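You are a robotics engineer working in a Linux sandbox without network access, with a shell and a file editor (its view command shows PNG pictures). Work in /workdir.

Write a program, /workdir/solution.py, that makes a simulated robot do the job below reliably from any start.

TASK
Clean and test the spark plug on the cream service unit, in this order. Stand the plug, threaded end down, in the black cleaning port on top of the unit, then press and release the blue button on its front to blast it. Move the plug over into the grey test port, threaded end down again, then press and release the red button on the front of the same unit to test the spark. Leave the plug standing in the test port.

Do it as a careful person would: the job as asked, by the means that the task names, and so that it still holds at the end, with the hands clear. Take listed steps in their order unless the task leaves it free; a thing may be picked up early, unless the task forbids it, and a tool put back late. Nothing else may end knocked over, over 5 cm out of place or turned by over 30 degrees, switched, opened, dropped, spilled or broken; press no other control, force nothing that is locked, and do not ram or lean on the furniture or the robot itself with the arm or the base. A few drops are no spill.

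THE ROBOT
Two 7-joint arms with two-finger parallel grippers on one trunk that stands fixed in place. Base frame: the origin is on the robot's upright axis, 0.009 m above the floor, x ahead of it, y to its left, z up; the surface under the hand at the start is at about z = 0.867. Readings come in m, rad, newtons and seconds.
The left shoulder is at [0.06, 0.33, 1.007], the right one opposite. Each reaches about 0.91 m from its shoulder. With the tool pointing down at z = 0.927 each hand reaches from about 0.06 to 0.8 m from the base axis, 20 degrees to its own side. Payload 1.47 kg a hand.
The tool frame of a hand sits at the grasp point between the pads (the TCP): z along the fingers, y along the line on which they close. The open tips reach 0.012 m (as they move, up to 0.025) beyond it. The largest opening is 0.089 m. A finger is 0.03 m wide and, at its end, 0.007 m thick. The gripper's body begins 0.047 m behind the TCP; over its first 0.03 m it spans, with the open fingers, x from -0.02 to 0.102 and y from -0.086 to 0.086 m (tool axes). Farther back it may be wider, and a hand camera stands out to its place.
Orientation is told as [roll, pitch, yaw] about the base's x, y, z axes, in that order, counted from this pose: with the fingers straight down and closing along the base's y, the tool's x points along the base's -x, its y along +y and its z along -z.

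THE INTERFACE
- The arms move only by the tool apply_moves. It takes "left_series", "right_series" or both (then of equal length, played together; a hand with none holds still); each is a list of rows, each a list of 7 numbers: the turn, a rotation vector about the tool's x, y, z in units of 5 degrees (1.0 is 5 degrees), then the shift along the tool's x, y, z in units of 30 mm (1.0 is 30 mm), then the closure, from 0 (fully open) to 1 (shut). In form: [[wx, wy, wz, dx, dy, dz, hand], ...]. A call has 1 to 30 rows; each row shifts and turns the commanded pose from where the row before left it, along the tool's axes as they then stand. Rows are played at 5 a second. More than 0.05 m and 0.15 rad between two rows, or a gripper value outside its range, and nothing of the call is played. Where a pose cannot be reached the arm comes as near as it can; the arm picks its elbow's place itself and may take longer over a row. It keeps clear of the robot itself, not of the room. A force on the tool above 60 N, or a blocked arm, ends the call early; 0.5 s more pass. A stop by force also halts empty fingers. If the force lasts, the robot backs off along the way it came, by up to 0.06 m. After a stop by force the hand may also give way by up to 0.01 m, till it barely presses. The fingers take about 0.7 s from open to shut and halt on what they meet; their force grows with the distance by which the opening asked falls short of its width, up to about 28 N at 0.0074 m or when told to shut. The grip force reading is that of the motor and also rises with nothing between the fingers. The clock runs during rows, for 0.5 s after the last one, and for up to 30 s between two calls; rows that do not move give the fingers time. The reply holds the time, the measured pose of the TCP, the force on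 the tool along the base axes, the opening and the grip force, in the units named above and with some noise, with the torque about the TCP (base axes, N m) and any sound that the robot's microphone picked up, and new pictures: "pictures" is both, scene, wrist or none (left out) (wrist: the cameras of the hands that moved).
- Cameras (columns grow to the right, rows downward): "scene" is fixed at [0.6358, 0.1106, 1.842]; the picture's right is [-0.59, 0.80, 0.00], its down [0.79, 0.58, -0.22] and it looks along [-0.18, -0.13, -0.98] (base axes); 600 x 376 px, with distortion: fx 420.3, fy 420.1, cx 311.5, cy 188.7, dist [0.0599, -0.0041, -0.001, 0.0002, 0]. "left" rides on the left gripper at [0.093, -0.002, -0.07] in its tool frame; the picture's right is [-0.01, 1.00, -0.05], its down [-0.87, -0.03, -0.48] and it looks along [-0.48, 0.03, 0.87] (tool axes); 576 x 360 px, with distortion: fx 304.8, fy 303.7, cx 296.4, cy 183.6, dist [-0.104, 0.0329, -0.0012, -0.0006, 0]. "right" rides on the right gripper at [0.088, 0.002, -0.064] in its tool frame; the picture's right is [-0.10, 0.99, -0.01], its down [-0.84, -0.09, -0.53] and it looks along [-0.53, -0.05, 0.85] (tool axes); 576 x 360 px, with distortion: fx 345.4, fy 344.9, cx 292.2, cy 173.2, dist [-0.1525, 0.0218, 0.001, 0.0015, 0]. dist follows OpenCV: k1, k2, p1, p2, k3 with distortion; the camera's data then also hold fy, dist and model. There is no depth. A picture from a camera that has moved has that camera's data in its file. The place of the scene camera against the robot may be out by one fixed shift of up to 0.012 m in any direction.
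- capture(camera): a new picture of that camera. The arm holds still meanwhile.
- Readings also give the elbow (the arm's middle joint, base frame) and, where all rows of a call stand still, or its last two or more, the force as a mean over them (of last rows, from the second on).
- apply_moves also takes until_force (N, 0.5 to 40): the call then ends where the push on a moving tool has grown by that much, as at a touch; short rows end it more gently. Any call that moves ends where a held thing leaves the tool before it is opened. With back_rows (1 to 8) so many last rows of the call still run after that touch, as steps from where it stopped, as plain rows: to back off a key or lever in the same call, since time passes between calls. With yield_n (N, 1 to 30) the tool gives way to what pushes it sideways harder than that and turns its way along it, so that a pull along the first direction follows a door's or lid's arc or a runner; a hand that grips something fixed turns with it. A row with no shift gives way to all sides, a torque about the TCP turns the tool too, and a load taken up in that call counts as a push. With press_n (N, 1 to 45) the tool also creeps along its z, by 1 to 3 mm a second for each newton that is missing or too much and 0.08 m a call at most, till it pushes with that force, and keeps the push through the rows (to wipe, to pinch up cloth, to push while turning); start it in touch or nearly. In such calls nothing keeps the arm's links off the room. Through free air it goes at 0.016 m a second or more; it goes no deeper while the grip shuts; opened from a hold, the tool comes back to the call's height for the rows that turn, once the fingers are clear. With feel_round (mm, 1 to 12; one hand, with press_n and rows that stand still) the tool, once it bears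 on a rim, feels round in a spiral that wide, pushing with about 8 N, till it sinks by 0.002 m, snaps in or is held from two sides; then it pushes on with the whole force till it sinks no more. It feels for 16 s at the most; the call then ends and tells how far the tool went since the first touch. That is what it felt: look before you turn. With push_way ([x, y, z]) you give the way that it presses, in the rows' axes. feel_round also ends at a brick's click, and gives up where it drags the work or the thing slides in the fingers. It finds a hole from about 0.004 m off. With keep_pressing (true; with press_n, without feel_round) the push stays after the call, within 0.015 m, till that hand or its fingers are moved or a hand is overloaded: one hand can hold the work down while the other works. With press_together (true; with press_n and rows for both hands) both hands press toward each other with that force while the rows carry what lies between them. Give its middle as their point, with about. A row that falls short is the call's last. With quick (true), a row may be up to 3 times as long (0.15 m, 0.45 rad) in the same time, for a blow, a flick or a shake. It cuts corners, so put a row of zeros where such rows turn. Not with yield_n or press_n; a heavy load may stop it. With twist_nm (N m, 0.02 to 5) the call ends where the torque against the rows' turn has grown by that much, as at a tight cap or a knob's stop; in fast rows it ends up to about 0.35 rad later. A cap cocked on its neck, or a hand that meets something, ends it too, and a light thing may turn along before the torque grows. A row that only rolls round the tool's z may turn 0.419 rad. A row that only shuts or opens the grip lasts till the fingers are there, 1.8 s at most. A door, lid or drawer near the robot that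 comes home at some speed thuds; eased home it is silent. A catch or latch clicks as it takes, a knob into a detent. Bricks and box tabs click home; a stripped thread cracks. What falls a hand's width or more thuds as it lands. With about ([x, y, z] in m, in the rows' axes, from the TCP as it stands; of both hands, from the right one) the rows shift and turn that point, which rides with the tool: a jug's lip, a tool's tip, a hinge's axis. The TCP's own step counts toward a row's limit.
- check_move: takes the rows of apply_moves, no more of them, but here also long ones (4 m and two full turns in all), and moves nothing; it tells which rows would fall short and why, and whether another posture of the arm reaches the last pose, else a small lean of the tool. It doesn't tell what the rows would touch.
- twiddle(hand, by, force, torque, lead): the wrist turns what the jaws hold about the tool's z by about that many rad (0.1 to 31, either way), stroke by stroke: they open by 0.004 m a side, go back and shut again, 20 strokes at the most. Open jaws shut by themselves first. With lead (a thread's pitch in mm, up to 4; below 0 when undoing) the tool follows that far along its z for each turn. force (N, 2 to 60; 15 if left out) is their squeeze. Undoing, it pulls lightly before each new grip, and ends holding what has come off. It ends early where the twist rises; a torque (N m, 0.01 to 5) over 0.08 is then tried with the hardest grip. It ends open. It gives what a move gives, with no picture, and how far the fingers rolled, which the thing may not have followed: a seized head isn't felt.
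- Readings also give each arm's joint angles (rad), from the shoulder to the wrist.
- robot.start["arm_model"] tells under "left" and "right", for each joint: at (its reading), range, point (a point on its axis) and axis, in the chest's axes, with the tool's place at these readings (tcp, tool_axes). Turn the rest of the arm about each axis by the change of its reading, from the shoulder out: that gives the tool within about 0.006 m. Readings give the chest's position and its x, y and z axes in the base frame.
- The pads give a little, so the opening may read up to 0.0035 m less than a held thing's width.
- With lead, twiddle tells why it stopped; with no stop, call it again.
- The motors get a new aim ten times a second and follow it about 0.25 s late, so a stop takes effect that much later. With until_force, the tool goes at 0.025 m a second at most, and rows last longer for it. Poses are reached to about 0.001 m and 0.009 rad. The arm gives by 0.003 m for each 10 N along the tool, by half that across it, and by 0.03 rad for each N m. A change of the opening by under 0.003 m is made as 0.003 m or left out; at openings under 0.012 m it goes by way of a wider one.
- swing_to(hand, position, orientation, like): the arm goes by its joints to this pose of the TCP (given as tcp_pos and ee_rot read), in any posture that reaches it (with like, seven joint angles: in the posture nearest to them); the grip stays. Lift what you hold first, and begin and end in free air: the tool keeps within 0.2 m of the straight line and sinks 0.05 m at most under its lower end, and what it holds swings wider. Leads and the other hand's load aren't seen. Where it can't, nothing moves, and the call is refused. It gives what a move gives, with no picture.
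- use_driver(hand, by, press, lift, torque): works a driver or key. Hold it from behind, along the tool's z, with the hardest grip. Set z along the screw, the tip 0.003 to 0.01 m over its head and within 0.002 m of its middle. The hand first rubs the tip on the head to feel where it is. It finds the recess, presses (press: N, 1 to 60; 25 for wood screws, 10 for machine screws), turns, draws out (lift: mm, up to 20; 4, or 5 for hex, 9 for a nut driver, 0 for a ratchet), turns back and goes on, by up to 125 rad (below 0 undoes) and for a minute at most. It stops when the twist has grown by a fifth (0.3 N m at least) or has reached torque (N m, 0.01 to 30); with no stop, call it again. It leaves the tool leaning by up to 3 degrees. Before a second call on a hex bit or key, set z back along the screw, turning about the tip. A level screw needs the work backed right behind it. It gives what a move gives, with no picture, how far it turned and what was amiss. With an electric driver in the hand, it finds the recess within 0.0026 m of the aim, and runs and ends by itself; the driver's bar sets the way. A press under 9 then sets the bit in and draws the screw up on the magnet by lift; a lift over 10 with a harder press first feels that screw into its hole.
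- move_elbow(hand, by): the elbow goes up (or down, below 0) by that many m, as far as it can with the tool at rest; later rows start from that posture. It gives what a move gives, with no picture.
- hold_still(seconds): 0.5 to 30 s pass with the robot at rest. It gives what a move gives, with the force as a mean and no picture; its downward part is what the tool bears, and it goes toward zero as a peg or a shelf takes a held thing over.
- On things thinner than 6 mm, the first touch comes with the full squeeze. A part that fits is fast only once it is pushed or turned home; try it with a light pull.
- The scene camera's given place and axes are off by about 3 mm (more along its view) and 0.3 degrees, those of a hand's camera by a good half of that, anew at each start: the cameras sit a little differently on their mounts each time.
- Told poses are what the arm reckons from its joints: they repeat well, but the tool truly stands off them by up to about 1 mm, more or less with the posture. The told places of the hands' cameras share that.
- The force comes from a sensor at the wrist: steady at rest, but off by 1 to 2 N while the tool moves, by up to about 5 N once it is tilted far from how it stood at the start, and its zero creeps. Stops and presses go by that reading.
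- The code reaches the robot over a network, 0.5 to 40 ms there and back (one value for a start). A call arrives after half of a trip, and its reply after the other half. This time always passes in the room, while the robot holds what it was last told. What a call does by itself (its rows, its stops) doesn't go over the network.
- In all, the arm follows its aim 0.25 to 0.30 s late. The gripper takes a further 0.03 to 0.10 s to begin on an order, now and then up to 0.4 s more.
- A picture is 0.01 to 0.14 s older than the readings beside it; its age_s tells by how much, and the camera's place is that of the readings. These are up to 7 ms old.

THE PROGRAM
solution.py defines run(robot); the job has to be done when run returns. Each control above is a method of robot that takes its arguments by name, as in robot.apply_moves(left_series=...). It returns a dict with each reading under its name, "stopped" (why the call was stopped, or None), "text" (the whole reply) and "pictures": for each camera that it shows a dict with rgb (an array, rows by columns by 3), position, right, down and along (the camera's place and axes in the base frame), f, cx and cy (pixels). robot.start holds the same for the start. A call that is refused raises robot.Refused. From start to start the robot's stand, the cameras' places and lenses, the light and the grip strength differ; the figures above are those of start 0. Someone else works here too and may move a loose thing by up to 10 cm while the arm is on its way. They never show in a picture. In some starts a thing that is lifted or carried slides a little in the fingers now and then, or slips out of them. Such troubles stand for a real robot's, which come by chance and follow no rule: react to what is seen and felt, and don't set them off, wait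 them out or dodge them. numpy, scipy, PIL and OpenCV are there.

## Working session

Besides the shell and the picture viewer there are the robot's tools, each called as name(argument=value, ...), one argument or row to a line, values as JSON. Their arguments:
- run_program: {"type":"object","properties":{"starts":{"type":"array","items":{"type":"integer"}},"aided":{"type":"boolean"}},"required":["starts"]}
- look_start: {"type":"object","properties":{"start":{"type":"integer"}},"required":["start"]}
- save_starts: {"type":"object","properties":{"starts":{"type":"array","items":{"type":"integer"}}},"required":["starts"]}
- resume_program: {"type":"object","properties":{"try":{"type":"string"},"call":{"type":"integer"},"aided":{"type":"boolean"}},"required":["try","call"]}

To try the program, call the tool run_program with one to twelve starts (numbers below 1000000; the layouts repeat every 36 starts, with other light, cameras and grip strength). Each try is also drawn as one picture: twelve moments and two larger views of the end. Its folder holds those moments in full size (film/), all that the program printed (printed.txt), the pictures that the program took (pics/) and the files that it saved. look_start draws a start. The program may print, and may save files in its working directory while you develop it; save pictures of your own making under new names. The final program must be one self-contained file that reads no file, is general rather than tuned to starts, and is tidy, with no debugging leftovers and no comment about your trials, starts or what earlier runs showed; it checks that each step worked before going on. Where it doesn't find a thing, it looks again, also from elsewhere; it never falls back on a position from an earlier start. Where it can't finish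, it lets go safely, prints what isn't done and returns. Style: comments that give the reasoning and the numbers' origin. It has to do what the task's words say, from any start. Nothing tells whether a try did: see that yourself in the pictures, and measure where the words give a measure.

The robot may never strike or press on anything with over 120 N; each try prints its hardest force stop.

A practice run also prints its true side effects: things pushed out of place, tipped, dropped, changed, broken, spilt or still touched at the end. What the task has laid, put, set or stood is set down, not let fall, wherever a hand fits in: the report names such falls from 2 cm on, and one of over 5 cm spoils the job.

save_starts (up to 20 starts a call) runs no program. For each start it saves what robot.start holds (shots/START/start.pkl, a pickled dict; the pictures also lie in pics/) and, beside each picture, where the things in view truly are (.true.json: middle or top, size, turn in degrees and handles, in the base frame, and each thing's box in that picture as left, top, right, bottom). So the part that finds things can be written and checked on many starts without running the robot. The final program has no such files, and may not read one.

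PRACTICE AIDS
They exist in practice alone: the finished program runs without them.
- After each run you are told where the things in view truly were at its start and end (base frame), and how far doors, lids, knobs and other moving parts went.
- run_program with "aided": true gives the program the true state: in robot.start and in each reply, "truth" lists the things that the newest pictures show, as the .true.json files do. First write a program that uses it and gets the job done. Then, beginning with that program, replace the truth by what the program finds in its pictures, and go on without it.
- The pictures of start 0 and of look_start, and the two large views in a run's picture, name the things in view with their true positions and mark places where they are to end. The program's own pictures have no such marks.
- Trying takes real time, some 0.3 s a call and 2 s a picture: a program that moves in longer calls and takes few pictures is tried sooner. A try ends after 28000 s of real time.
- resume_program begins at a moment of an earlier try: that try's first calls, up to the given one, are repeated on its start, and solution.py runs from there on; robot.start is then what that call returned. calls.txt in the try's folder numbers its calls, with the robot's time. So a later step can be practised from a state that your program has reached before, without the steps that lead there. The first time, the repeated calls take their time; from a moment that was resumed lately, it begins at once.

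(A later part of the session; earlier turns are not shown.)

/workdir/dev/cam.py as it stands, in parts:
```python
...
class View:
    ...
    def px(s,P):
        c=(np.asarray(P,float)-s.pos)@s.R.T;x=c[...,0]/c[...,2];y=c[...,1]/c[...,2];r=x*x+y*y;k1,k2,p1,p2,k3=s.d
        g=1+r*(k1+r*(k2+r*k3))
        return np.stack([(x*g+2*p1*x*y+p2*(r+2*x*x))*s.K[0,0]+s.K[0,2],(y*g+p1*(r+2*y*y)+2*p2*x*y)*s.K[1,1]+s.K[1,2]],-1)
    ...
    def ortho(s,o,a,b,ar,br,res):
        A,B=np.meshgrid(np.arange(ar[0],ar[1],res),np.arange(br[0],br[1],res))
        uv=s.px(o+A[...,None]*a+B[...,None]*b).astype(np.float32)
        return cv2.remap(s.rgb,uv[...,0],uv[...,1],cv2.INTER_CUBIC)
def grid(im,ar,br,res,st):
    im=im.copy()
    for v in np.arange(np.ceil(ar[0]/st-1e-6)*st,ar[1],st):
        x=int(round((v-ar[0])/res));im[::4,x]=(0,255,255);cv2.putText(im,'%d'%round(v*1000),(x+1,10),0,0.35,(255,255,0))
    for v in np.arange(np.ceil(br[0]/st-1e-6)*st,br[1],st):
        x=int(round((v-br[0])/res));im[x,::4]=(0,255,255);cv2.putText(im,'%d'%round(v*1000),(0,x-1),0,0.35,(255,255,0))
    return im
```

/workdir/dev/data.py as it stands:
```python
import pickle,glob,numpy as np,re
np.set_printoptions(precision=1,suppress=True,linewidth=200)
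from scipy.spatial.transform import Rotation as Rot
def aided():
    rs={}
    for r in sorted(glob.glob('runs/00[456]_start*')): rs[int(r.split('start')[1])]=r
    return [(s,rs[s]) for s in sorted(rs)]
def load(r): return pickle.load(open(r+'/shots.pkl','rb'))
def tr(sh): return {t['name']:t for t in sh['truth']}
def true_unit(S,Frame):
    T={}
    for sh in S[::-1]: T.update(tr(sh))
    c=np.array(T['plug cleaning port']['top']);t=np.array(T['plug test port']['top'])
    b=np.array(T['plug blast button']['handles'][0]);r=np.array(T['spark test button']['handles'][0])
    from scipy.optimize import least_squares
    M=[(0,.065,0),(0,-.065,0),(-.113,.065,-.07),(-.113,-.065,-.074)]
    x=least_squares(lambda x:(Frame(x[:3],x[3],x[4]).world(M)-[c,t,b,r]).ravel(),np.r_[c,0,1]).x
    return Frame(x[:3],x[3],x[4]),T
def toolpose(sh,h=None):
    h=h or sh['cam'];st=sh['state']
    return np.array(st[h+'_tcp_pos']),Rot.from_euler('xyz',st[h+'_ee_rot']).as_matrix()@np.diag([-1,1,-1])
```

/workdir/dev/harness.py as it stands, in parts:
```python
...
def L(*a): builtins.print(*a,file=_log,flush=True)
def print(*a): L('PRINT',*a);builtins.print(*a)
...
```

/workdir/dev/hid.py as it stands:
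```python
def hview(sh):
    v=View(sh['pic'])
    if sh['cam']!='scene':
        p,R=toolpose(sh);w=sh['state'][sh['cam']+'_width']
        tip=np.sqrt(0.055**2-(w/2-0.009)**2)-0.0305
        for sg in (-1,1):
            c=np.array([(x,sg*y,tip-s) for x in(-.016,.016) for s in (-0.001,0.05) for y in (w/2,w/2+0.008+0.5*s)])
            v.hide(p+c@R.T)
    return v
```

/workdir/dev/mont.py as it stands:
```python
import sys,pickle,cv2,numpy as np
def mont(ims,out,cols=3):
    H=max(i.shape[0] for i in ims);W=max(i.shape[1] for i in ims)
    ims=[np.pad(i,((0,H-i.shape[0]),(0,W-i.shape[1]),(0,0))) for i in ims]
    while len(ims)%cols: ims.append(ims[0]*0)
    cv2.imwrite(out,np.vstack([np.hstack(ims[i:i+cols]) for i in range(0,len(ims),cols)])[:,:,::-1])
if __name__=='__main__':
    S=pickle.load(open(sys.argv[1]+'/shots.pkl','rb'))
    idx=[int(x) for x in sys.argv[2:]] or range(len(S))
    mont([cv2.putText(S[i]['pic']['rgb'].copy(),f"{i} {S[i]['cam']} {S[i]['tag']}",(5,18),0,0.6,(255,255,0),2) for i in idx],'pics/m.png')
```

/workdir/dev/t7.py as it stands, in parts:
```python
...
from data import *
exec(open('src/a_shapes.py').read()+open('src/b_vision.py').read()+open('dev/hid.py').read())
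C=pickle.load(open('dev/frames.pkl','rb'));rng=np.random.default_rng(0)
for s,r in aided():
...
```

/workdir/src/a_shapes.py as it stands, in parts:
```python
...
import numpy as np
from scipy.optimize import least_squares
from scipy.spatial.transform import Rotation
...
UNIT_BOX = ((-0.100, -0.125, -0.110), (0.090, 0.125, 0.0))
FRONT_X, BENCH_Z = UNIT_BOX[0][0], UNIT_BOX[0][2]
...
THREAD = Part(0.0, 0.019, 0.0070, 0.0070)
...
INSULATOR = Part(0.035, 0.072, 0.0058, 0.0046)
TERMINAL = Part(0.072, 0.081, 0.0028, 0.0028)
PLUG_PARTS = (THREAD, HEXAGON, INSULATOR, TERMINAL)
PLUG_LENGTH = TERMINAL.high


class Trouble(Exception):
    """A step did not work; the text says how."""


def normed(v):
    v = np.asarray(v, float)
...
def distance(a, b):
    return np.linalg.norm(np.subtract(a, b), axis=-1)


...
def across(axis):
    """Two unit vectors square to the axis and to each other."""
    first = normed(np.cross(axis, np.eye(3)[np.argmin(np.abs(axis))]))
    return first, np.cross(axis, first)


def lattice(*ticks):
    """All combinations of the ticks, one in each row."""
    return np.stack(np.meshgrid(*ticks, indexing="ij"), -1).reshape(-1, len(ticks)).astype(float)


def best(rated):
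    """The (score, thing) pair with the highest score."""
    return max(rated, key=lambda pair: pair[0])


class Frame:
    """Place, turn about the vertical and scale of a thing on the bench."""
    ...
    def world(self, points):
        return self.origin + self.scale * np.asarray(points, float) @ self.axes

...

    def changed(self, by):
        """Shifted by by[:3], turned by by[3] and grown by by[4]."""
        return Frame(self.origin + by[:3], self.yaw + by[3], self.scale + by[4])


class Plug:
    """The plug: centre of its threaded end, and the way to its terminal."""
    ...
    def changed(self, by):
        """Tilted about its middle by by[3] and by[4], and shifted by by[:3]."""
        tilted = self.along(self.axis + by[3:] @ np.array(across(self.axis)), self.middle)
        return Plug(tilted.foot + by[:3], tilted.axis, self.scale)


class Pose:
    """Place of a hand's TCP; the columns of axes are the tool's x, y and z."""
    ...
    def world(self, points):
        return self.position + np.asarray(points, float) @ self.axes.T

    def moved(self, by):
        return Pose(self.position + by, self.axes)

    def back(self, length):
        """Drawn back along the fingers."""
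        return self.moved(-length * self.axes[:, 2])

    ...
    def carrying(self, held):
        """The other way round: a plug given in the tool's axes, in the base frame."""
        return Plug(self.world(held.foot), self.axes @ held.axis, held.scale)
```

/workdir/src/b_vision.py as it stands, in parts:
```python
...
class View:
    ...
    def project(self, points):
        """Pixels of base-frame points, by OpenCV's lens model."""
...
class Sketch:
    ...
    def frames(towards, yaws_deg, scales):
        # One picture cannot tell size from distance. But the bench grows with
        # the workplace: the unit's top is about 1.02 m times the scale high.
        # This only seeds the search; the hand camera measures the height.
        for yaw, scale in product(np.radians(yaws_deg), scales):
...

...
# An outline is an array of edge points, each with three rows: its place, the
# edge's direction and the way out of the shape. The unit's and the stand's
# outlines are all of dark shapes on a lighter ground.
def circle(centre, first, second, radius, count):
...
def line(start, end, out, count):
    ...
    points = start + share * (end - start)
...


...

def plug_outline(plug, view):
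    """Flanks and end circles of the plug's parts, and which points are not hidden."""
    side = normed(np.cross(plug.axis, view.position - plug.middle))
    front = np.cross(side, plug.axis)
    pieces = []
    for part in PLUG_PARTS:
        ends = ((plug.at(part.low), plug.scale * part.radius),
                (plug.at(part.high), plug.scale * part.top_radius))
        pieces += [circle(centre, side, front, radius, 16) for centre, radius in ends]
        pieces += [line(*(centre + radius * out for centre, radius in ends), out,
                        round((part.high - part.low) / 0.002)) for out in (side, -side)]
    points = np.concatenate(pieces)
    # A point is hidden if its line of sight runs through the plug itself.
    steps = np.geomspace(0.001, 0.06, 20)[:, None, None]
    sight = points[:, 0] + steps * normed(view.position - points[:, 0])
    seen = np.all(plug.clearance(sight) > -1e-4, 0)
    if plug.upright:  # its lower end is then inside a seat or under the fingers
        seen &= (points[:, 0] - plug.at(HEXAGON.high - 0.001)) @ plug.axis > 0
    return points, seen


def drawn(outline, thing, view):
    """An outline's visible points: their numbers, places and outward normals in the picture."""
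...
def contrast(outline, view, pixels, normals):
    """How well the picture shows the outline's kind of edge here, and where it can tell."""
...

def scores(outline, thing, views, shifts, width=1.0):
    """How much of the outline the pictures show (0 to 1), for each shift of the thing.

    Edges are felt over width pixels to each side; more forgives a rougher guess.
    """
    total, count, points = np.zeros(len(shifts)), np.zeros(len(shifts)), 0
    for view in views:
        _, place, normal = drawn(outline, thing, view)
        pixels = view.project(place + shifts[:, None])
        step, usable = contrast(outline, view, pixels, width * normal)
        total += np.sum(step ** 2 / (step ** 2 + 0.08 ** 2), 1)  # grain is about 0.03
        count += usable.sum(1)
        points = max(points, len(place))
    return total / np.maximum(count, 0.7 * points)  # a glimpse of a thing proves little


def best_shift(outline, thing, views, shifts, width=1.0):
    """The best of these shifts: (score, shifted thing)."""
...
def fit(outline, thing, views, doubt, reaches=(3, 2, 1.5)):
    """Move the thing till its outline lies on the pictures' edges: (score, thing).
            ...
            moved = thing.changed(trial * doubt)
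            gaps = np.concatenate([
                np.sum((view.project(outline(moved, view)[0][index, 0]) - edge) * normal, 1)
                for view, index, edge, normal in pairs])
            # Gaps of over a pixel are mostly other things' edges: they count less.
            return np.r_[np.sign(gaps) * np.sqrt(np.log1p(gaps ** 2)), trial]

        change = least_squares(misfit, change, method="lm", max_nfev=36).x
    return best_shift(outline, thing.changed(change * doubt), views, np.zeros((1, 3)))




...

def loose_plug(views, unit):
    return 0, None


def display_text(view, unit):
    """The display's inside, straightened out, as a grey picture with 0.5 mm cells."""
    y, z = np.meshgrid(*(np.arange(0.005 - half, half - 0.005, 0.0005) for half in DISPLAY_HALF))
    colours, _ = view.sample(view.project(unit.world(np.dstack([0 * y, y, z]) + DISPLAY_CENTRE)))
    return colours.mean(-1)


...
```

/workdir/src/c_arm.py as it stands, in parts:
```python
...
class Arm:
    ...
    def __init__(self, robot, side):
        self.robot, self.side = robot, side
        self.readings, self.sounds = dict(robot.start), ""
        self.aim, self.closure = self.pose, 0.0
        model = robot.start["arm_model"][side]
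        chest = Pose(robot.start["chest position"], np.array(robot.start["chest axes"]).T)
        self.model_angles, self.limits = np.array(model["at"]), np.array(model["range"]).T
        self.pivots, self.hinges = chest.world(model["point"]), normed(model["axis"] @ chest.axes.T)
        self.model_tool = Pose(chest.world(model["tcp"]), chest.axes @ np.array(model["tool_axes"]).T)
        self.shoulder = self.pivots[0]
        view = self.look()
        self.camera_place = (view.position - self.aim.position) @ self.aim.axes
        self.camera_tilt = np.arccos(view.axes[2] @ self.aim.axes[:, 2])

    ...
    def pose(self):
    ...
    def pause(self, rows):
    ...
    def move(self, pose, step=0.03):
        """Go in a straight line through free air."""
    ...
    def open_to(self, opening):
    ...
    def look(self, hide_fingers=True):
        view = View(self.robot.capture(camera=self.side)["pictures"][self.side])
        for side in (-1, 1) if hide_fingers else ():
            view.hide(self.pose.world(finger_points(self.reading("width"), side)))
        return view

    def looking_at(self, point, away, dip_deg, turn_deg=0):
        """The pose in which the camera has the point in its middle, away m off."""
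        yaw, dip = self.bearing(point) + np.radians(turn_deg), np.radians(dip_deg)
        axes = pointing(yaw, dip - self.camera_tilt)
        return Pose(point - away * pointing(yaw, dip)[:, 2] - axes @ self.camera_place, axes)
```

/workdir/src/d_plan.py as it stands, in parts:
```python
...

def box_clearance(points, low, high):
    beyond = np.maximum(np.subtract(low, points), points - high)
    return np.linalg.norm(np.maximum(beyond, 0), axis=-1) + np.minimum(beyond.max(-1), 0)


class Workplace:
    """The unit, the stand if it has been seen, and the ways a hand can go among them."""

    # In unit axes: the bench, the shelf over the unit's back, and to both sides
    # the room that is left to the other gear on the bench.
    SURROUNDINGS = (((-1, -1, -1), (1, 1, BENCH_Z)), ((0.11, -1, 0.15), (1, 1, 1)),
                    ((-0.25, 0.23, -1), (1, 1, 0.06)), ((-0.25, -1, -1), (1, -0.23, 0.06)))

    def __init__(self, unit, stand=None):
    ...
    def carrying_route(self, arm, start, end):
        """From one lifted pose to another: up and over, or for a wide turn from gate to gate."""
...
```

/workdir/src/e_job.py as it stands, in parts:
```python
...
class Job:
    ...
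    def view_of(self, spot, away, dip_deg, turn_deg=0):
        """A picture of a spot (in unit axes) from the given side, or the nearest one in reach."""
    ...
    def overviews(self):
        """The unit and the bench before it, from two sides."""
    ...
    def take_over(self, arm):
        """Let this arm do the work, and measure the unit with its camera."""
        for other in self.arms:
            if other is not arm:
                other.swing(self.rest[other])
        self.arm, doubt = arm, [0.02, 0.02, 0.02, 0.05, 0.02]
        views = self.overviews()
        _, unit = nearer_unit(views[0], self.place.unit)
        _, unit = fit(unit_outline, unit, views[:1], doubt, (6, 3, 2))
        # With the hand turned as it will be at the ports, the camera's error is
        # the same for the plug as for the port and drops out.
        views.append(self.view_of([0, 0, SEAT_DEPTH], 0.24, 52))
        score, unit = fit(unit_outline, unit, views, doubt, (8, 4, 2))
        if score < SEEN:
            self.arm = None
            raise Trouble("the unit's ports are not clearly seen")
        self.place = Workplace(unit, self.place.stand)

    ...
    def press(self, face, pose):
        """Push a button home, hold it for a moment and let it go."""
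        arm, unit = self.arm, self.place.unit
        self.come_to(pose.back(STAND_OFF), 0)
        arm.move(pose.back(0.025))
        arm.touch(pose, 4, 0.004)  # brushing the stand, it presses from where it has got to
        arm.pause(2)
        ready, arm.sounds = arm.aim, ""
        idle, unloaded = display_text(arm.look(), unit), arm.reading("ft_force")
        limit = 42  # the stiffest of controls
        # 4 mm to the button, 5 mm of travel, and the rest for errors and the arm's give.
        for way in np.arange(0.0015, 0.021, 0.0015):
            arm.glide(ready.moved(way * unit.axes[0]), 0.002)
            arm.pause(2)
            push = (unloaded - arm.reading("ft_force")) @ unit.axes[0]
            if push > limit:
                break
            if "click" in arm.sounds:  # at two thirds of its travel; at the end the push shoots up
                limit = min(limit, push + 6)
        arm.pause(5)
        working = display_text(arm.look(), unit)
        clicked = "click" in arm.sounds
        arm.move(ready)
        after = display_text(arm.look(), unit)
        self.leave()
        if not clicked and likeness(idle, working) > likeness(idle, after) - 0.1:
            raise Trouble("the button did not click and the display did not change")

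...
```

```bash
cd /workdir && grep -v '^ ' runs/008_start8/log.txt | cut -c1-130; grep -E 'press|put_down' runs/008_start8/log.txt | grep -v pic | head -34 | cut -c1-150
```

```text
ROUGH_UNIT 0.829 Frame [ 898.7    4.2 1050.6] 4.0 1.030  2.1s
NEARER_UNIT 0.817 Frame [ 901.8   10.1 1047.1] 3.3 1.030  0.4s
FIT 0.892 Frame [ 904.8   10.6 1044.2] 2.9 1.028  0.1s
FIT 0.852 Frame [ 907.5   10.1 1042.3] 2.9 1.035  0.2s
FIT 0.921 Frame [714.3   8.4 968. ] 17.9 1.035  0.1s
SEATED_PLUG 0.624 Plug mid [720.5 -11.1 979.2] axis [  1.2  -2.  100. ] err [ 0.5  2.9 -2.8] tilt 0 0.3s
TRANSFER left Pose [ 713.7   -8.1 1001. ] z [ 83.5 -43.  -34.2] x [ 30.4 -15.7  94. ] 0.055  0.1s
REFITTED_PLUG 0.665 Plug mid [720.7 -12.2 978.8] axis [ -0.   -0.9 100. ] err [ 0.7  1.8 -3.2] tilt 0 0.2s
REFITTED_PLUG 0.633 Plug mid [721.1 -12.7 978. ] axis [  0.6  -0.7 100. ] err [ 1.1  1.3 -4. ] tilt 0 0.4s
SETTING cleaning Pose [ 896.1   79.7 1106.4] z [ 90.4 -27.1 -33.1] x [31.7 -9.5 94.4]  0.0s
HELD_PLUG 0.568 Plug mid [ 904.1   80.3 1133.4] axis [ -0.4  -0.4 100. ] err [ 1.1  1.3 -5.6] tilt 1 0.9s
SETTING cleaning Pose [ 895.4   77.5 1107.4] z [ 90.4 -27.1 -33.1] x [31.7 -9.5 94.4]  0.0s
FIT 0.956 Frame [714.    8.6 968.5] 17.9 1.035  0.2s
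SEATED_PLUG 0.671 Plug mid [ 900.3   78.3 1085.4] axis [ -1.8  -1.2 100. ] err [-1.7  2.3 -2.6] tilt 0 0.3s
PRESSING Pose [764.   70.1 986.6] z [ 55.8   2.9 -82.9] x [  5.1 -99.9   0. ]  0.0s
FIT 0.967 Frame [714.1   8.3 968.4] 18.0 1.035  0.1s
SEATED_PLUG 0.652 Plug mid [ 901.5   78.2 1084.9] axis [ -1.   -0.5 100. ] err [-0.5  2.2 -3.1] tilt 0 0.3s
FIT 0.965 Frame [714.    8.6 968.6] 17.9 1.035  0.2s
SEATED_PLUG 0.660 Plug mid [ 900.4   78.3 1085.5] axis [  0.9  -1.5 100. ] err [-1.6  2.3 -2.5] tilt 0 0.3s
TRANSFER left Pose [ 892.9   80.1 1107.3] z [ 90.  -26.9 -34.2] x [32.8 -9.8 94. ] 0.055  0.3s
REFITTED_PLUG 0.849 Plug mid [ 901.8   77.5 1085.2] axis [  0.7  -0.7 100. ] err [-0.2  1.5 -2.8] tilt 0 0.2s
REFITTED_PLUG 0.831 Plug mid [ 902.2   77.5 1084.7] axis [  0.7  -0.9 100. ] err [ 0.2  1.5 -3.3] tilt 0 0.3s
SETTING stand Pose [ 713.4   -7.6 1000.2] z [ 83.8 -43.3 -33.1] x [ 29.4 -15.2  94.4]  0.0s
HELD_PLUG 0.552 Plug mid [ 721.6   -9.3 1028.3] axis [ -0.2   0.1 100. ] err [ 0.6  1.7 -3.7] tilt 1 0.9s
SETTING stand Pose [ 712.6   -9.1 1000.7] z [ 83.8 -43.3 -33.1] x [ 29.4 -15.2  94.4]  0.0s
FIT 0.921 Frame [714.3   8.7 968.3] 17.9 1.035  0.2s
SEATED_PLUG 0.655 Plug mid [721.2  -9.8 979.1] axis [  1.7  -1.  100. ] err [ 0.2  3.2 -2.9] tilt 0 0.2s
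TRANSFER right Pose [715.  -13.4 999.2] z [ 86.9  42.2 -25.9] x [23.3 11.3 96.6] 0.055  0.7s
NEARER_UNIT 0.812 Frame [ 907.5   10.1 1042.3] 4.3 1.035  0.3s
FIT 0.877 Frame [ 906.4   10.9 1040.9] 3.4 1.035  0.1s
FIT 0.883 Frame [ 907.6   10.7 1040.5] 3.3 1.039  0.2s
FIT 0.927 Frame [713.5   7.7 966.9] 18.0 1.039  0.1s
SEATED_PLUG 0.675 Plug mid [720.3 -10.7 978.6] axis [  0.6   0.1 100. ] err [-0.7  2.3 -3.4] tilt 0 0.2s
TRANSFER right Pose [713.8 -13.9 998.6] z [ 87.   42.1 -25.9] x [23.3 11.3 96.6] 0.055  0.1s
REFITTED_PLUG 0.616 Plug mid [721.8 -10.9 978.3] axis [  0.1   0.  100. ] err [ 0.8  2.1 -3.7] tilt 0 0.2s
REFITTED_PLUG 0.642 Plug mid [722.  -10.6 977.9] axis [  0.6  -0.2 100. ] err [ 1.   2.4 -4.1] tilt 0 0.3s
SETTING test Pose [ 904.3  -59.  1102.9] z [ 92.1  29.6 -25.5] x [24.2  7.8 96.7]  0.0s
HELD_PLUG 0.653 Plug mid [ 911.1  -55.  1131.8] axis [ -0.3  -0.  100. ] err [ 1.1  2.  -5.2] tilt 1 0.9s
SETTING test Pose [ 904.6  -59.9 1103.4] z [ 92.1  29.6 -25.5] x [24.2  7.8 96.7]  0.0s
FIT 0.973 Frame [713.7   7.7 967. ] 18.0 1.039  0.1s
SEATED_PLUG 0.631 Plug mid [ 909.7  -56.  1082.8] axis [  1.3   0.3 100. ] err [-0.3  2.  -5.2] tilt 0 0.3s
PRESSING Pose [771.  -64.8 983.6] z [ 55.8   3.2 -82.9] x [-5.7 99.8 -0. ]  0.0s
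FIT 0.973 Frame [713.5   7.7 966.8] 17.9 1.039  0.1s
SEATED_PLUG 0.655 Plug mid [ 910.2  -56.  1082.1] axis [ -0.4  -0.7 100. ] err [ 0.2  2.  -5.9] tilt 0 0.3s
PRINT The plug is cleaned and tested, and stands in the test port.
  apply l put_down/carry t42.1 [ 713.8   -9.1 1156.5] F [ 0.1  0.2 -0.1] w11.6 q [ 0.5  0.3 -0.   1.8  0.  -0.2 -0. ]  
  apply l put_down/carry t45.0 [ 895.4   80.4 1156.6] F [-0.2  0.1 -0.4] w11.6 q [ 0.3  0.9 -0.   0.8  0.   0.2 -0. ]  
  apply l put_down t47.0 [ 894.8   77.8 1150.5] F [-0.2  0.   0. ] w11.6 q [ 0.3  0.9 -0.   0.8  0.   0.2 -0. ]  
  apply l put_down/touch t51.2 [ 894.    77.9 1105.4] F [-0.2  0.2  1.2] w11.6 q [ 0.3  0.9 -0.   1.   0.   0.  -0. ]  ["stopped in row 19 (left hand)
  apply l put_down t52.4 [ 894.    78.  1105.3] F [-0.2  0.2  0.5] w35.2 q [ 0.3  0.9 -0.   1.   0.   0.  -0. ]  
  apply l put_down/leave t53.8 [ 830.9   96.8 1128.5] F [ 0.  -0.3  0.1] w35.2 q [ 0.3  0.6 -0.   1.4  0.  -0.1 -0. ]  
  apply l put_down/leave t55.5 [ 716.4  131.9 1183.1] F [-0.3  0.   0.7] w35.2 q [ 0.3  0.1 -0.   1.9  0.  -0.2 -0. ]  
  swing l press t66.5 [ 725.1   68.2 1190.6] F [-0.1 -0.1  0.1] w88.8 q [ 0.6  0.6 -0.2  0.9 -0.2  1.2 -1.1]  
  apply l press t68.3 [ 725.    68.4 1190.7] F [-0.2  0.   0. ] w0.0 q [ 0.6  0.6 -0.2  0.9 -0.2  1.2 -1.1]  
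  apply l press t69.9 [ 725.    67.8 1045. ] F [-0.1  0.   0.4] w0.0 q [ 0.6  0.5 -0.2  1.4 -0.3  0.7 -0.9]  
  apply l press t70.9 [ 750.2   68.6 1007. ] F [-0.4  0.1  0.3] w0.0 q [ 0.6  0.6 -0.2  1.4 -0.2  0.7 -0.9]  
  apply l press/touch t72.8 [764.3  69.7 987. ] F [-0.1 -0.1 -0.1] w0.0 q [ 0.5  0.6 -0.2  1.3 -0.2  0.7 -1. ]  
  apply l press t73.8 [764.2  69.7 986.4] F [-0.1 -0.1 -0.1] w0.0 q [ 0.5  0.6 -0.2  1.3 -0.2  0.7 -1. ]  
  apply l press t74.6 [765.2  70.3 986.4] F [-0.2  0.1  0. ] w0.0 q [ 0.5  0.6 -0.2  1.3 -0.2  0.7 -1. ]  
  apply l press t75.6 [765.1  70.3 986.4] F [-0.1 -0.1  0.1] w0.0 q [ 0.5  0.6 -0.2  1.3 -0.2  0.7 -1. ]  
  apply l press t76.4 [766.7  70.  986.5] F [-1.4 -0.2  0.3] w0.0 q [ 0.5  0.6 -0.2  1.3 -0.2  0.7 -1. ]  
  apply l press t77.4 [766.7  70.  986.5] F [-1.4 -0.6 -0.1] w0.0 q [ 0.5  0.6 -0.2  1.3 -0.2  0.7 -1. ]  
  apply l press t78.1 [768.1  70.2 986.4] F [-1.7 -0.6 -0.2] w0.0 q [ 0.5  0.6 -0.2  1.3 -0.2  0.7 -1. ]  
  apply l press t79.1 [768.1  70.2 986.4] F [-1.9 -0.7 -0.3] w0.0 q [ 0.5  0.6 -0.2  1.3 -0.2  0.7 -1. ]  
  apply l press t79.9 [769.4  70.3 986.5] F [-2.2 -0.7 -0.3] w0.0 q [ 0.5  0.7 -0.2  1.3 -0.2  0.7 -1. ] click 
  apply l press t80.9 [769.3  70.3 986.5] F [-2.1 -0.7 -0.3] w0.0 q [ 0.5  0.6 -0.2  1.3 -0.2  0.7 -1. ]  
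  apply l press t81.7 [770.6  70.4 986.4] F [-3.5 -0.6  0. ] w0.0 q [ 0.5  0.7 -0.2  1.3 -0.2  0.7 -1. ]  
  apply l press t82.6 [770.6  70.4 986.4] F [-3.4 -0.8  0. ] w0.0 q [ 0.5  0.7 -0.2  1.3 -0.2  0.7 -1. ]  
  apply l press t83.4 [770.7  70.4 986.4] F [-6.4  0.1  0.5] w0.0 q [ 0.5  0.7 -0.2  1.3 -0.2  0.7 -1. ]  
  apply l press t84.4 [770.7  70.4 986.4] F [-6.4  0.   0.6] w0.0 q [ 0.5  0.7 -0.2  1.3 -0.2  0.7 -1. ]  
  apply l press t85.2 [770.8  70.4 986.4] F [-10.7   1.8   1.2] w0.0 q [ 0.5  0.7 -0.2  1.3 -0.2  0.7 -1. ]  
  apply l press t86.1 [770.8  70.4 986.4] F [-10.8   1.7   1.2] w0.0 q [ 0.5  0.7 -0.2  1.3 -0.2  0.7 -1. ]  
  apply l press t87.7 [770.8  70.3 986.4] F [-10.7   1.7   1.2] w0.0 q [ 0.5  0.7 -0.2  1.3 -0.2  0.7 -1. ]  
  apply l press t88.7 [763.4  70.3 986.5] F [-0.1  0.2  0.4] w0.0 q [ 0.5  0.6 -0.2  1.3 -0.2  0.7 -1. ]  
  apply l press/leave t90.9 [ 724.8   68.  1044.6] F [-0.1  0.   0.1] w0.0 q [ 0.6  0.5 -0.2  1.4 -0.3  0.7 -0.9]  
  apply l press/leave t92.6 [ 724.9   67.6 1189.9] F [-0.1 -0.1  0.2] w0.0 q [ 0.5  0.6 -0.1  0.9 -0.2  1.2 -1.1]  
  apply l put_down/carry t130.1 [ 713.1   -7.8 1156. ] F [-0.5 -0.3 -0.1] w11.6 q [ 0.5  0.3  0.   1.8  0.  -0.2 -0. ]  
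  apply l put_down/carry t131.9 [ 713.8   -7.2 1049.6] F [-0.5  0.4  0. ] w11.6 q [ 0.5  0.5  0.   1.9  0.  -0.4 -0. ]  
  apply l put_down t133.8 [ 713.3   -8.2 1042.3] F [-0.2  0.4  0. ] w11.6 q [ 0.5  0.5  0.   1.9  0.  -0.5 -0. ]  
```

View /workdir/runs/008_start8/film.png

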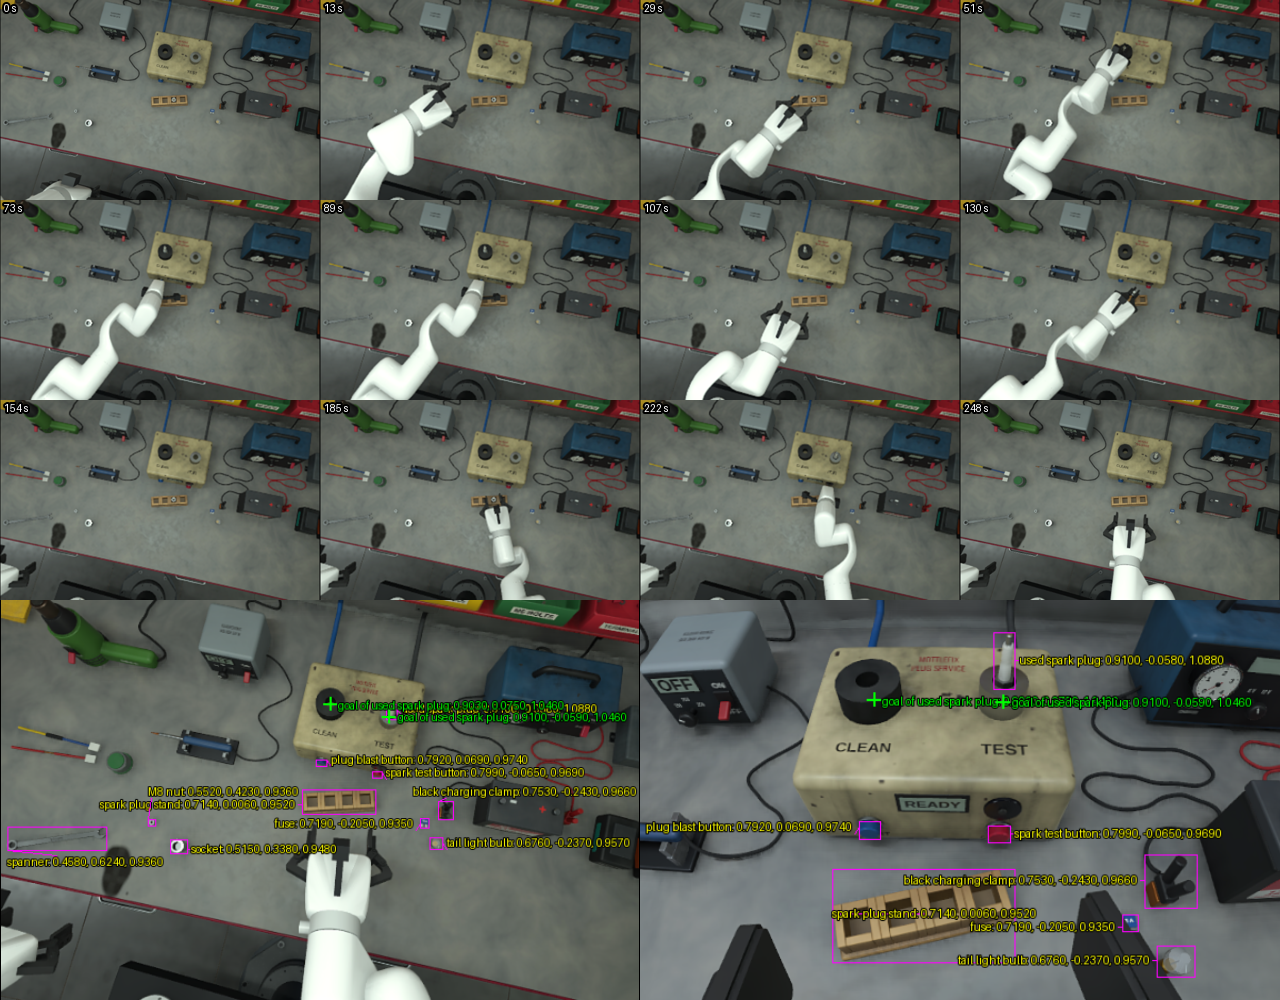

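```bash
cd /workdir && cat > dev/t8.py <<'E'
import sys,time,os;sys.path.insert(0,'dev')
from data import *
import cam
from mont import mont
exec(''.join(open(f).read() for f in sorted(glob.glob('src/[a-c]_*.py'))))
A=[];B=[];C=[]
for s,r in aided():
    S=load(r);sh=S[1];P=Pose(*toolpose(sh));w=sh['state'][sh['cam']+'_width'];v=cam.View(sh['pic']);v.rgb=(255*(v.rgb/255)**0.6).astype(np.uint8)
    x,y,z=P.axes.T
    A.append(v.ortho(P.world([0,w/2,0]),z,-x,(-.03,.03),(-.025,.025),0.00014))
    B.append(v.ortho(P.world([0.015,w/2,0]),y,-z,(-.03,.03),(-.025,.025),0.00014))
    if s in(1,9):
        u=v.px(P.world([0,w/2,0])).astype(int);C.append(cv2.resize(v.rgb[u[1]-75:u[1]+35,u[0]-65:u[0]+65],None,fx=3.2,fy=3.2,interpolation=cv2.INTER_CUBIC))
g=lambda a:cam.grid(a.astype(np.uint8),(-.03,.03),(-.025,.025),0.00014,0.005)
mont([g(np.mean(A,0)),g(A[1]),g(A[9]),C[0],g(np.mean(B,0)),g(B[1]),g(B[9]),C[1]],'pics/m.png',4)
E
python3 dev/t8.py
```

```text
(no output)
```

View /workdir/pics/m.png

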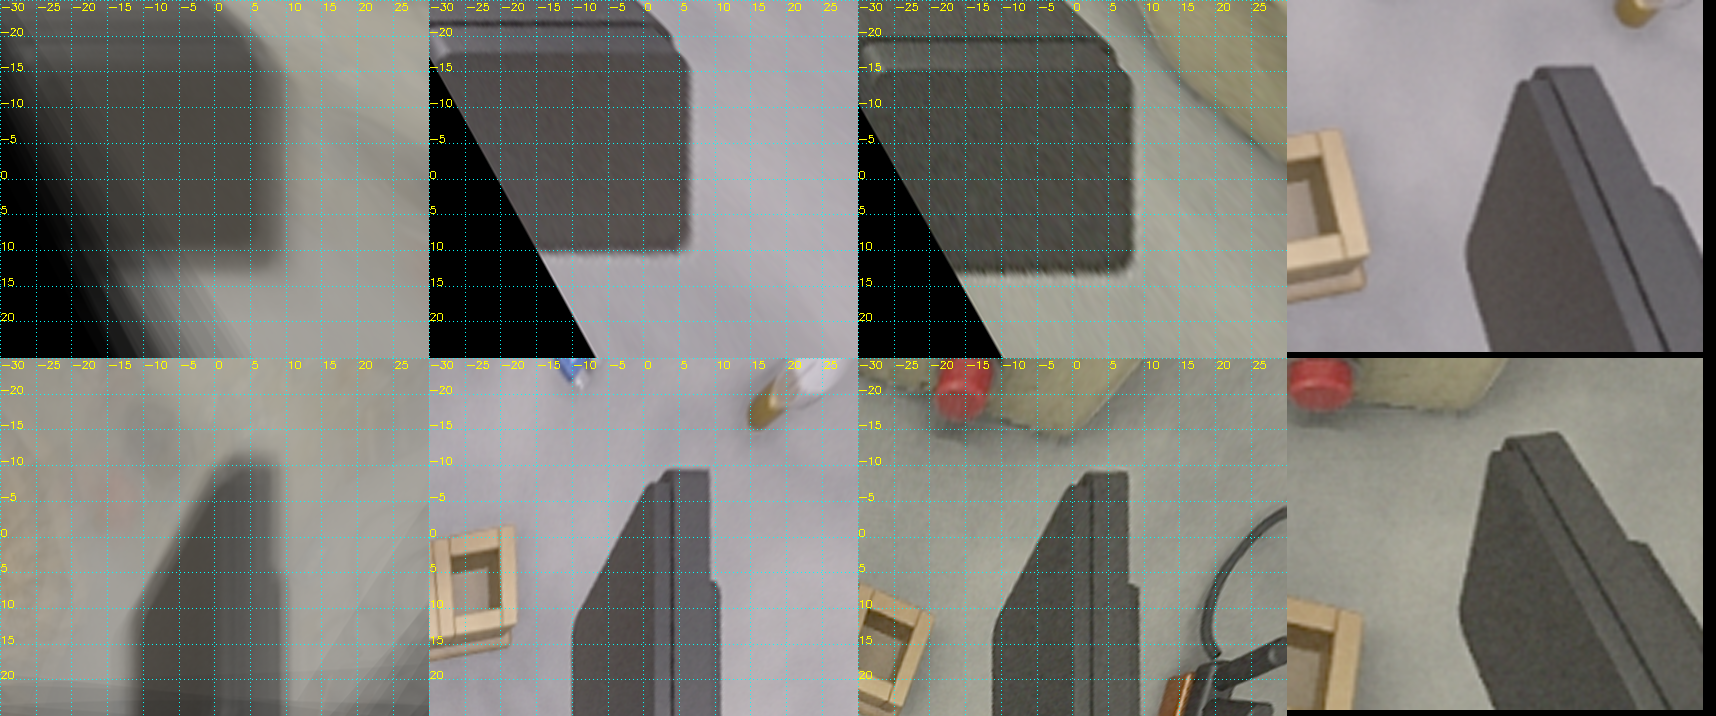

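```bash
cd /workdir && python3 - <<'E'
a=open('src/a_shapes.py').read()
a=a.replace('''    def back(self, length):''','''    def changed(self, by):
        """Shifted by by[:3]; fitting leaves the axes alone."""
        return self.moved(by[:3])

    def back(self, length):''')
open('src/a_shapes.py','w').write(a)
E
cat > dev/t9.py <<'E'
import sys,time,os;sys.path.insert(0,'dev')
from data import *
exec(''.join(open(f).read() for f in sorted(glob.glob('src/[a-c]_*.py')))+open('dev/hid.py').read())
G=np.array([.009,-.0125,.011,.0522,.0444])
def fingers_outline(pose,_v):
    a,b,c,d,e=G
    E=(((-.009,e,a),(.011,e,a),(0,0,1)),((b,e,-.012),(b,e,.006),(-1,0,0)),((.015,d-.0045,c),(.015,d-.001,c),(0,0,1)),((.015,d,-.004),(.015,d,.009),(0,1,0)))
    P=np.concatenate([line(*pose.world(ed[:2]),pose.axes@ed[2],10) for sd in(-1,1) for ed in np.array(E)*[1,sd,1]])
    return P,np.ones(len(P),bool)
C=pickle.load(open('dev/frames.pkl','rb'));D=[]
for s,r in aided():
    S=load(r);U,T=true_unit(S,Frame);P=Pose(*toolpose(S[1]));v=View(S[1]['pic']);t=np.arange(-.008,.0081,.0008)
    _,p=best_shift(fingers_outline,P,[v],lattice(t,t,t),2);q,p=fit(fingers_outline,p,[v],[.002,.002,.002,0,0],(4,3,2));D.append([s,S[:4],U,P,v,p])
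def tot():
    t=0
    for s,S,U,P,v,p in D:
        _,pl,n=drawn(fingers_outline,p,v);st,us=contrast(fingers_outline,v,v.project(pl)[None],n);t+=st.sum()/us.sum()
    return t/24
for it in range(3):
    for i in range(4):
        g=G[i];r=[]
        for e in np.arange(-8,9)*1e-4: G[i]=g+e;r.append((tot(),G[i]))
        G[i]=max(r)[1]
    for d in D: d[5]=fit(fingers_outline,d[5],[d[4]],[.002,.002,.002,0,0],(3,2))[1]
    print(G*1000,tot())
E0=[];E1=[];O=[]
for s,S,U,P,v,p in D:
    off=(p.position-P.position)@P.axes;V=[hview(x) for x in S[1:4]]
    for w,x in zip(V,S[1:4]): w.position=w.position-toolpose(x)[1]@off
    u0=Frame(*C[s][0]);q,u=fit(unit_outline,u0.changed(np.r_[-P.axes@off,0,0]),V,[.02,.02,.02,.05,.02],(4,2))
    E0.append((u0.origin-U.origin)*1000);E1.append((u.origin-U.origin)*1000);O.append(off*1000)
    print(s,'%.2f'%scores(fingers_outline,p,[v],np.zeros((1,3)))[0],off*1000,E0[-1],E1[-1],S[1]['state'][S[1]['cam']+'_width'])
print(np.mean(O,0),np.mean(E0,0),np.std(E0,0),np.mean(E1,0),np.std(E1,0))
E
python3 dev/t9.py
```

```text
[  9.  -12.6  11.   53.   44.4] 0.5478423791572643
[  9.2 -12.8  10.9  53.2  44.4] 0.5693557286052796
[  9.2 -12.8  10.9  53.2  44.4] 0.5695263655643347
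0 0.98 [-0.9  0.9  1.8] [ 0.2 -0.7  0.9] [-1.   0.9  3.1] 0.0887
1 0.96 [-1.3  1.4  0. ] [-1.7 -0.2  1.1] [-1.   1.1  2.5] 0.0888
2 0.98 [-1.4  1.   2.1] [ 0.8 -1.1 -0.6] [-0.7  0.6  2.1] 0.0888
3 0.99 [0.3 0.  1. ] [ 0.  -0.6  1.9] [-1.1 -0.1  2.3] 0.0887
4 0.98 [-2.   2.8  0.7] [-1.7 -2.6 -1. ] [-0.9  0.2  1.6] 0.0888
5 0.88 [-1.4  0.2  2.2] [ 0.6 -0.3  0.7] [-1.1  0.1  3.2] 0.0888
6 0.97 [-1.6  1.5  1.9] [ 0.2 -2.2 -0.7] [-0.8 -0.2  2.1] 0.0887
7 0.98 [-2.1  0.8  1.8] [ 0.9 -1.2 -2.5] [-0.4 -0.9  0.4] 0.089
8 0.97 [-2.  -1.6  1.8] [ 0.2  2.  -2.2] [-1.3  0.8  0.4] 0.0888
9 0.99 [-2.5  0.8  0.9] [-1.4 -0.5  0. ] [-1.1  0.2  2.9] 0.0888
10 0.89 [ 1.1  1.3 -1.6] [-2.1 -0.3  5.2] [-0.8  1.   3.5] 0.0888
11 0.97 [-0.3  1.4  1.4] [ 0.5 -0.9  1. ] [-1.2 -0.2  1.9] 0.0887
12 0.97 [1.  1.1 2.4] [2.1 0.6 2.5] [-0.7  0.5  2.6] 0.089
13 0.97 [-4.3 -0.   1.3] [-0.7  0.4 -2.5] [-0.4  0.3  2.2] 0.089
14 0.95 [-2.4  0.6  3.6] [ 1.6 -1.1 -3. ] [-0.9  0.5  1.3] 0.0888
15 0.97 [-1.8  2.   1.2] [-0.7 -2.2  0.4] [-1.   0.   3.1] 0.0887
16 0.96 [-1.2  0.   1.5] [0.4 1.3 0.7] [-0.6  0.9  2.7] 0.0887
17 0.98 [-4.6  2.1  1.6] [-1.3 -1.1 -3. ] [-0.8  1.   2.5] 0.0888
18 0.98 [-2.3 -0.2  2.8] [ 2.9  2.7 -2. ] [0.9 3.2 1.9] 0.0888
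19 0.97 [-1.6  0.6 -0.8] [-2.1  0.5  2.4] [-0.7  1.   3.5] 0.0888
20 0.97 [-1.3 -0.1  0.3] [-1.   0.3  4.3] [-0.8  0.3  5.8] 0.0887
21 0.98 [-1.5  0.1  3.5] [ 1.2 -0.5 -1.1] [-1.7  0.9  2.6] 0.0888
22 0.97 [0.  0.7 1.7] [1.5 0.1 2. ] [-0.3 -0.2  2.9] 0.0888
23 0.98 [-2.6  1.2  1.6] [-0.1 -1.1 -0.7] [-0.4  0.4  2.8] 0.0889
[-1.5  0.8  1.4] [ 0.  -0.4  0.2] [1.3 1.2 2.2] [-0.8  0.5  2.5] [0.5 0.7 1.1]
```

```bash
cd /workdir && python3 - <<'E'
a=open('src/a_shapes.py').read()
a=a.replace('''PLUG_LENGTH = TERMINAL.high
''','''PLUG_LENGTH = TERMINAL.high
# Edges of a wide open finger that its hand's camera sees against the ground,
# in tool axes: (from, to, way out). Pad's end and side, finger's end and back.
FINGER_EDGES = np.array([((-0.010, 0.0444, 0.0108), (0.010, 0.0444, 0.0108), (0, 0, 1)),
                         ((-0.0145, 0.0444, -0.010), (-0.0145, 0.0444, 0.008), (-1, 0, 0)),
                         ((0.014, 0.048, 0.0118), (0.014, 0.052, 0.0118), (0, 0, 1)),
                         ((0.014, 0.0527, -0.003), (0.014, 0.0527, 0.010), (0, 1, 0))])
''')
open('src/a_shapes.py','w').write(a)
b=open('src/b_vision.py').read()
b=b.replace('''def plug_outline(''','''def fingers_outline(pose, _view):
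    """The ends of the wide open fingers."""
    edges = np.concatenate([FINGER_EDGES, FINGER_EDGES * [1, -1, 1]])
    points = np.concatenate([line(pose.world(start), pose.world(end), pose.axes @ out, 10)
                             for start, end, out in edges])
    return points, np.ones(len(points), bool)


def plug_outline(''').replace('''The unit's and the stand's
# outlines are all of dark shapes on a lighter ground.''','''All but the plug's are
# outlines of dark shapes on a lighter ground.''')
i=b.index("def loose_plug");j=b.index("def display_text")
b=b[:i]+'''def white_rods(views, unit, count=10):
    """Guesses at a plug in any attitude: where most pictures agree on a thin white rod."""
    def slim_things(view):
        # In blue light the ceramic outshines the bench, the cream paint and the wood.
        blue = np.log(view.image[..., 2] + 0.15)
        size = 2 * int(0.012 * view.focal[0] / distance(view.position, unit.origin)) + 1
        disc = cv2.getStructuringElement(cv2.MORPH_ELLIPSE, (size, size))
        light, dark = (np.minimum(cv2.morphologyEx(blue, kind, disc), 0.6)
                       for kind in (cv2.MORPH_TOPHAT, cv2.MORPH_BLACKHAT))
        return cv2.GaussianBlur((light - dark / 2) * view.usable, (0, 0), size / 10)

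    maps = [slim_things(view) for view in views]

    def votes(points):
        return sum(map_coordinates(image, np.moveaxis(view.project(points), -1, 0)[::-1], order=1)
                   for image, view in zip(maps, views))

    # The insulator is within 0.09 m above the bench or the unit, even on the stand or a collar.
    heights = np.arange(0.007, 0.092, 0.005)
    over_bench = lattice(np.arange(-0.45, 0.2, 0.005), np.arange(-0.4, 0.4, 0.005), BENCH_Z + heights)
    over_unit = lattice(np.arange(-0.13, 0.12, 0.005), np.arange(-0.15, 0.15, 0.005), heights)
    spots = unit.world(np.vstack([over_bench[box_clearance(over_bench, *UNIT_BOX) > 0], over_unit]))
    tally = votes(spots)
    yaw, rise = np.radians(lattice(range(0, 360, 6), range(-84, 90, 12))).T
    axes = np.column_stack([np.cos(yaw) * np.cos(rise), np.sin(yaw) * np.cos(rise), np.sin(rise)])
    middle = (INSULATOR.low + INSULATOR.high) / 2
    for _ in range(count):
        spot = spots[np.argmax(tally)]
        tally[distance(spots, spot) < 0.035] = -np.inf
        centres = spot + 0.004 * lattice(*[range(-3, 4)] * 3)
        centres = centres[np.argsort(-votes(centres))[:40], None]
        white, thread = (np.mean([votes(centres + unit.scale * (length - middle) * axes)
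                                  for length in np.linspace(part.low + 0.003, part.high - 0.003, 4)], 0)
                         for part in (INSULATOR, THREAD))
        i, j = np.unravel_index(np.argmax(white - thread / 2), white.shape)
        yield Plug(centres[i, 0] - unit.scale * middle * axes[j], axes[j], unit.scale)


def loose_plug(views, unit):
    """The plug wherever it has got to: (score in the three pictures that show it best, plug)."""
    def clearest(plug, width):
        rated = [(scores(plug_outline, plug, [view], NO_SHIFT, width)[0], view) for view in views]
        return zip(*sorted(rated, key=lambda pair: -pair[0])[:3])

    found, ticks = [], np.linspace(-1, 1, 5)
    for guess in white_rods(views, unit):
        shifts = lattice(0.006 * ticks, 0.003 * ticks, 0.003 * ticks) @ [guess.axis, *across(guess.axis)]
        _, plug = best(best_shift(plug_outline, guess.changed(tilt), views, shifts, 2)
                       for tilt in lattice([0], [0], [0], (-0.15, 0, 0.15), (-0.15, 0, 0.15)))
        _, plug = fit(plug_outline, plug, views, [0.003, 0.003, 0.003, 0.1, 0.1])
        found.append((np.mean(next(clearest(plug, 1))), plug))
    return best(found)


'''+b[j:]
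b=b.replace("np.zeros((1, 3))","NO_SHIFT").replace("def scores(","NO_SHIFT = np.zeros((1, 3))\n\n\ndef scores(")
open('src/b_vision.py','w').write(b)
d=open('src/d_plan.py').read()
i=d.index("def box_clearance");j=d.index("class Workplace");bc=d[i:j];d=d[:i]+d[j:]
open('src/d_plan.py','w').write(d)
a=open('src/a_shapes.py').read()
a=a.replace("def best(rated)",bc+"def best(rated)").replace("from scipy.optimize","from scipy.ndimage import map_coordinates\nfrom scipy.optimize")
open('src/a_shapes.py','w').write(a)
c=open('src/c_arm.py').read()
c=c.replace('''        view = self.look()
        self.camera_place''','''        self.camera_error = np.zeros(3)
        view = self.look()
        self.camera_place''')
c=c.replace('''        for side in (-1, 1) if hide''','''        view.position -= self.pose.axes @ self.camera_error
        for side in (-1, 1) if hide''')
c=c.replace('''    def looking_at(''','''    def check_camera(self):
        """Its told place is out by a few mm: the wide open fingers seem shifted by as much."""
        views, ticks = [self.look(hide_fingers=False)], np.linspace(-0.008, 0.008, 21)
        _, seen = best_shift(fingers_outline, self.pose, views, lattice(ticks, ticks, ticks), 2)
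        score, seen = fit(fingers_outline, seen, views, [0.002, 0.002, 0.002, 0, 0], (4, 3, 2))
        if score > 0.75:
            self.camera_error += (seen.position - self.pose.position) @ self.pose.axes

    def looking_at(''')
open('src/c_arm.py','w').write(c)
e=open('src/e_job.py').read()
e=e.replace('''        views = self.overviews()
        _, unit = nearer''','''        self.view_of([FRONT_X, 0, -0.03], 0.38, 58)  # the light bench is then behind the fingers
        arm.check_camera()
        views = self.overviews()
        _, unit = nearer''')
e=e.replace('''            arm.pause(2)
            push''','''            push''').replace("        arm.pause(5)\n","").replace("        arm.pause(2)\n","")
open('src/e_job.py','w').write(e)
E
cat > dev/drop.py <<'E'

_carry=Job.carry;_N=[0];DROPS=3
def carry(self,pose):
    arm=self.arm;rng=np.random.default_rng(int(time.time()*1e3)%2**31);route=self.place.carrying_route(arm,arm.aim,pose)
    if _N[0]<DROPS and pose.carrying(self.held).upright:
        _N[0]+=1
        if len(route)>3:
            _carry(self,pose);a=pose.moved(np.r_[(self.place.pockets[0]-pose.carrying(self.held).foot)[:2],0]);b=pose
        else: a,b=route[1],route[2]
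        f=rng.uniform(-0.15,0.95);arm.move(a.moved(f*(b.position-a.position)+np.r_[rng.uniform(-.01,.01,2),0]) if len(route)>3 else a)
        arm.move(a.moved(f*(b.position-a.position)+np.r_[rng.uniform(-.01,.01,2),0]))
        L('FAKE DROP',f);arm.open_to(0.02);arm.open_to(0)
    _carry(self,pose)
Job.carry=carry
E
./build.sh dev/harness.py dev/drop.py
cat > dev/t6.py <<'E'
import sys,time,os;sys.path.insert(0,'dev')
from data import *
exec(''.join(open(f).read() for f in sorted(glob.glob('src/[a-d]_*.py')))+open('dev/hid.py').read())
S=load('runs/005_start3');U,T=true_unit(S,Frame);V=[hview(S[27]),hview(S[28])];V[0].position-=[.007,0,0];t=time.time()
c=tr(S[27])['used spark plug']['centre']
for p in white_rods(V,U,3): print((p.middle-c)*1000,p.axis*100)
print(time.time()-t);q,p=loose_plug(V,U);print(q,(p.middle-c)*1000,p.axis*100,time.time()-t)
E
python3 dev/t6.py
```

```text
1362 solution.py
[ -14.4 -194.1 -107.4] [ 28.2 -86.9 -40.7]
[-227.9 -199.2  -66.7] [ 20.7 -23.  -95.1]
[-5.9  2.4 10.1] [ 48.9 -84.7 -20.8]
0.3455471992492676
0.6392545497163813 [-2.5  3.5 10.5] [ 38.8 -91.8  -8.3] 6.8818559646606445
```

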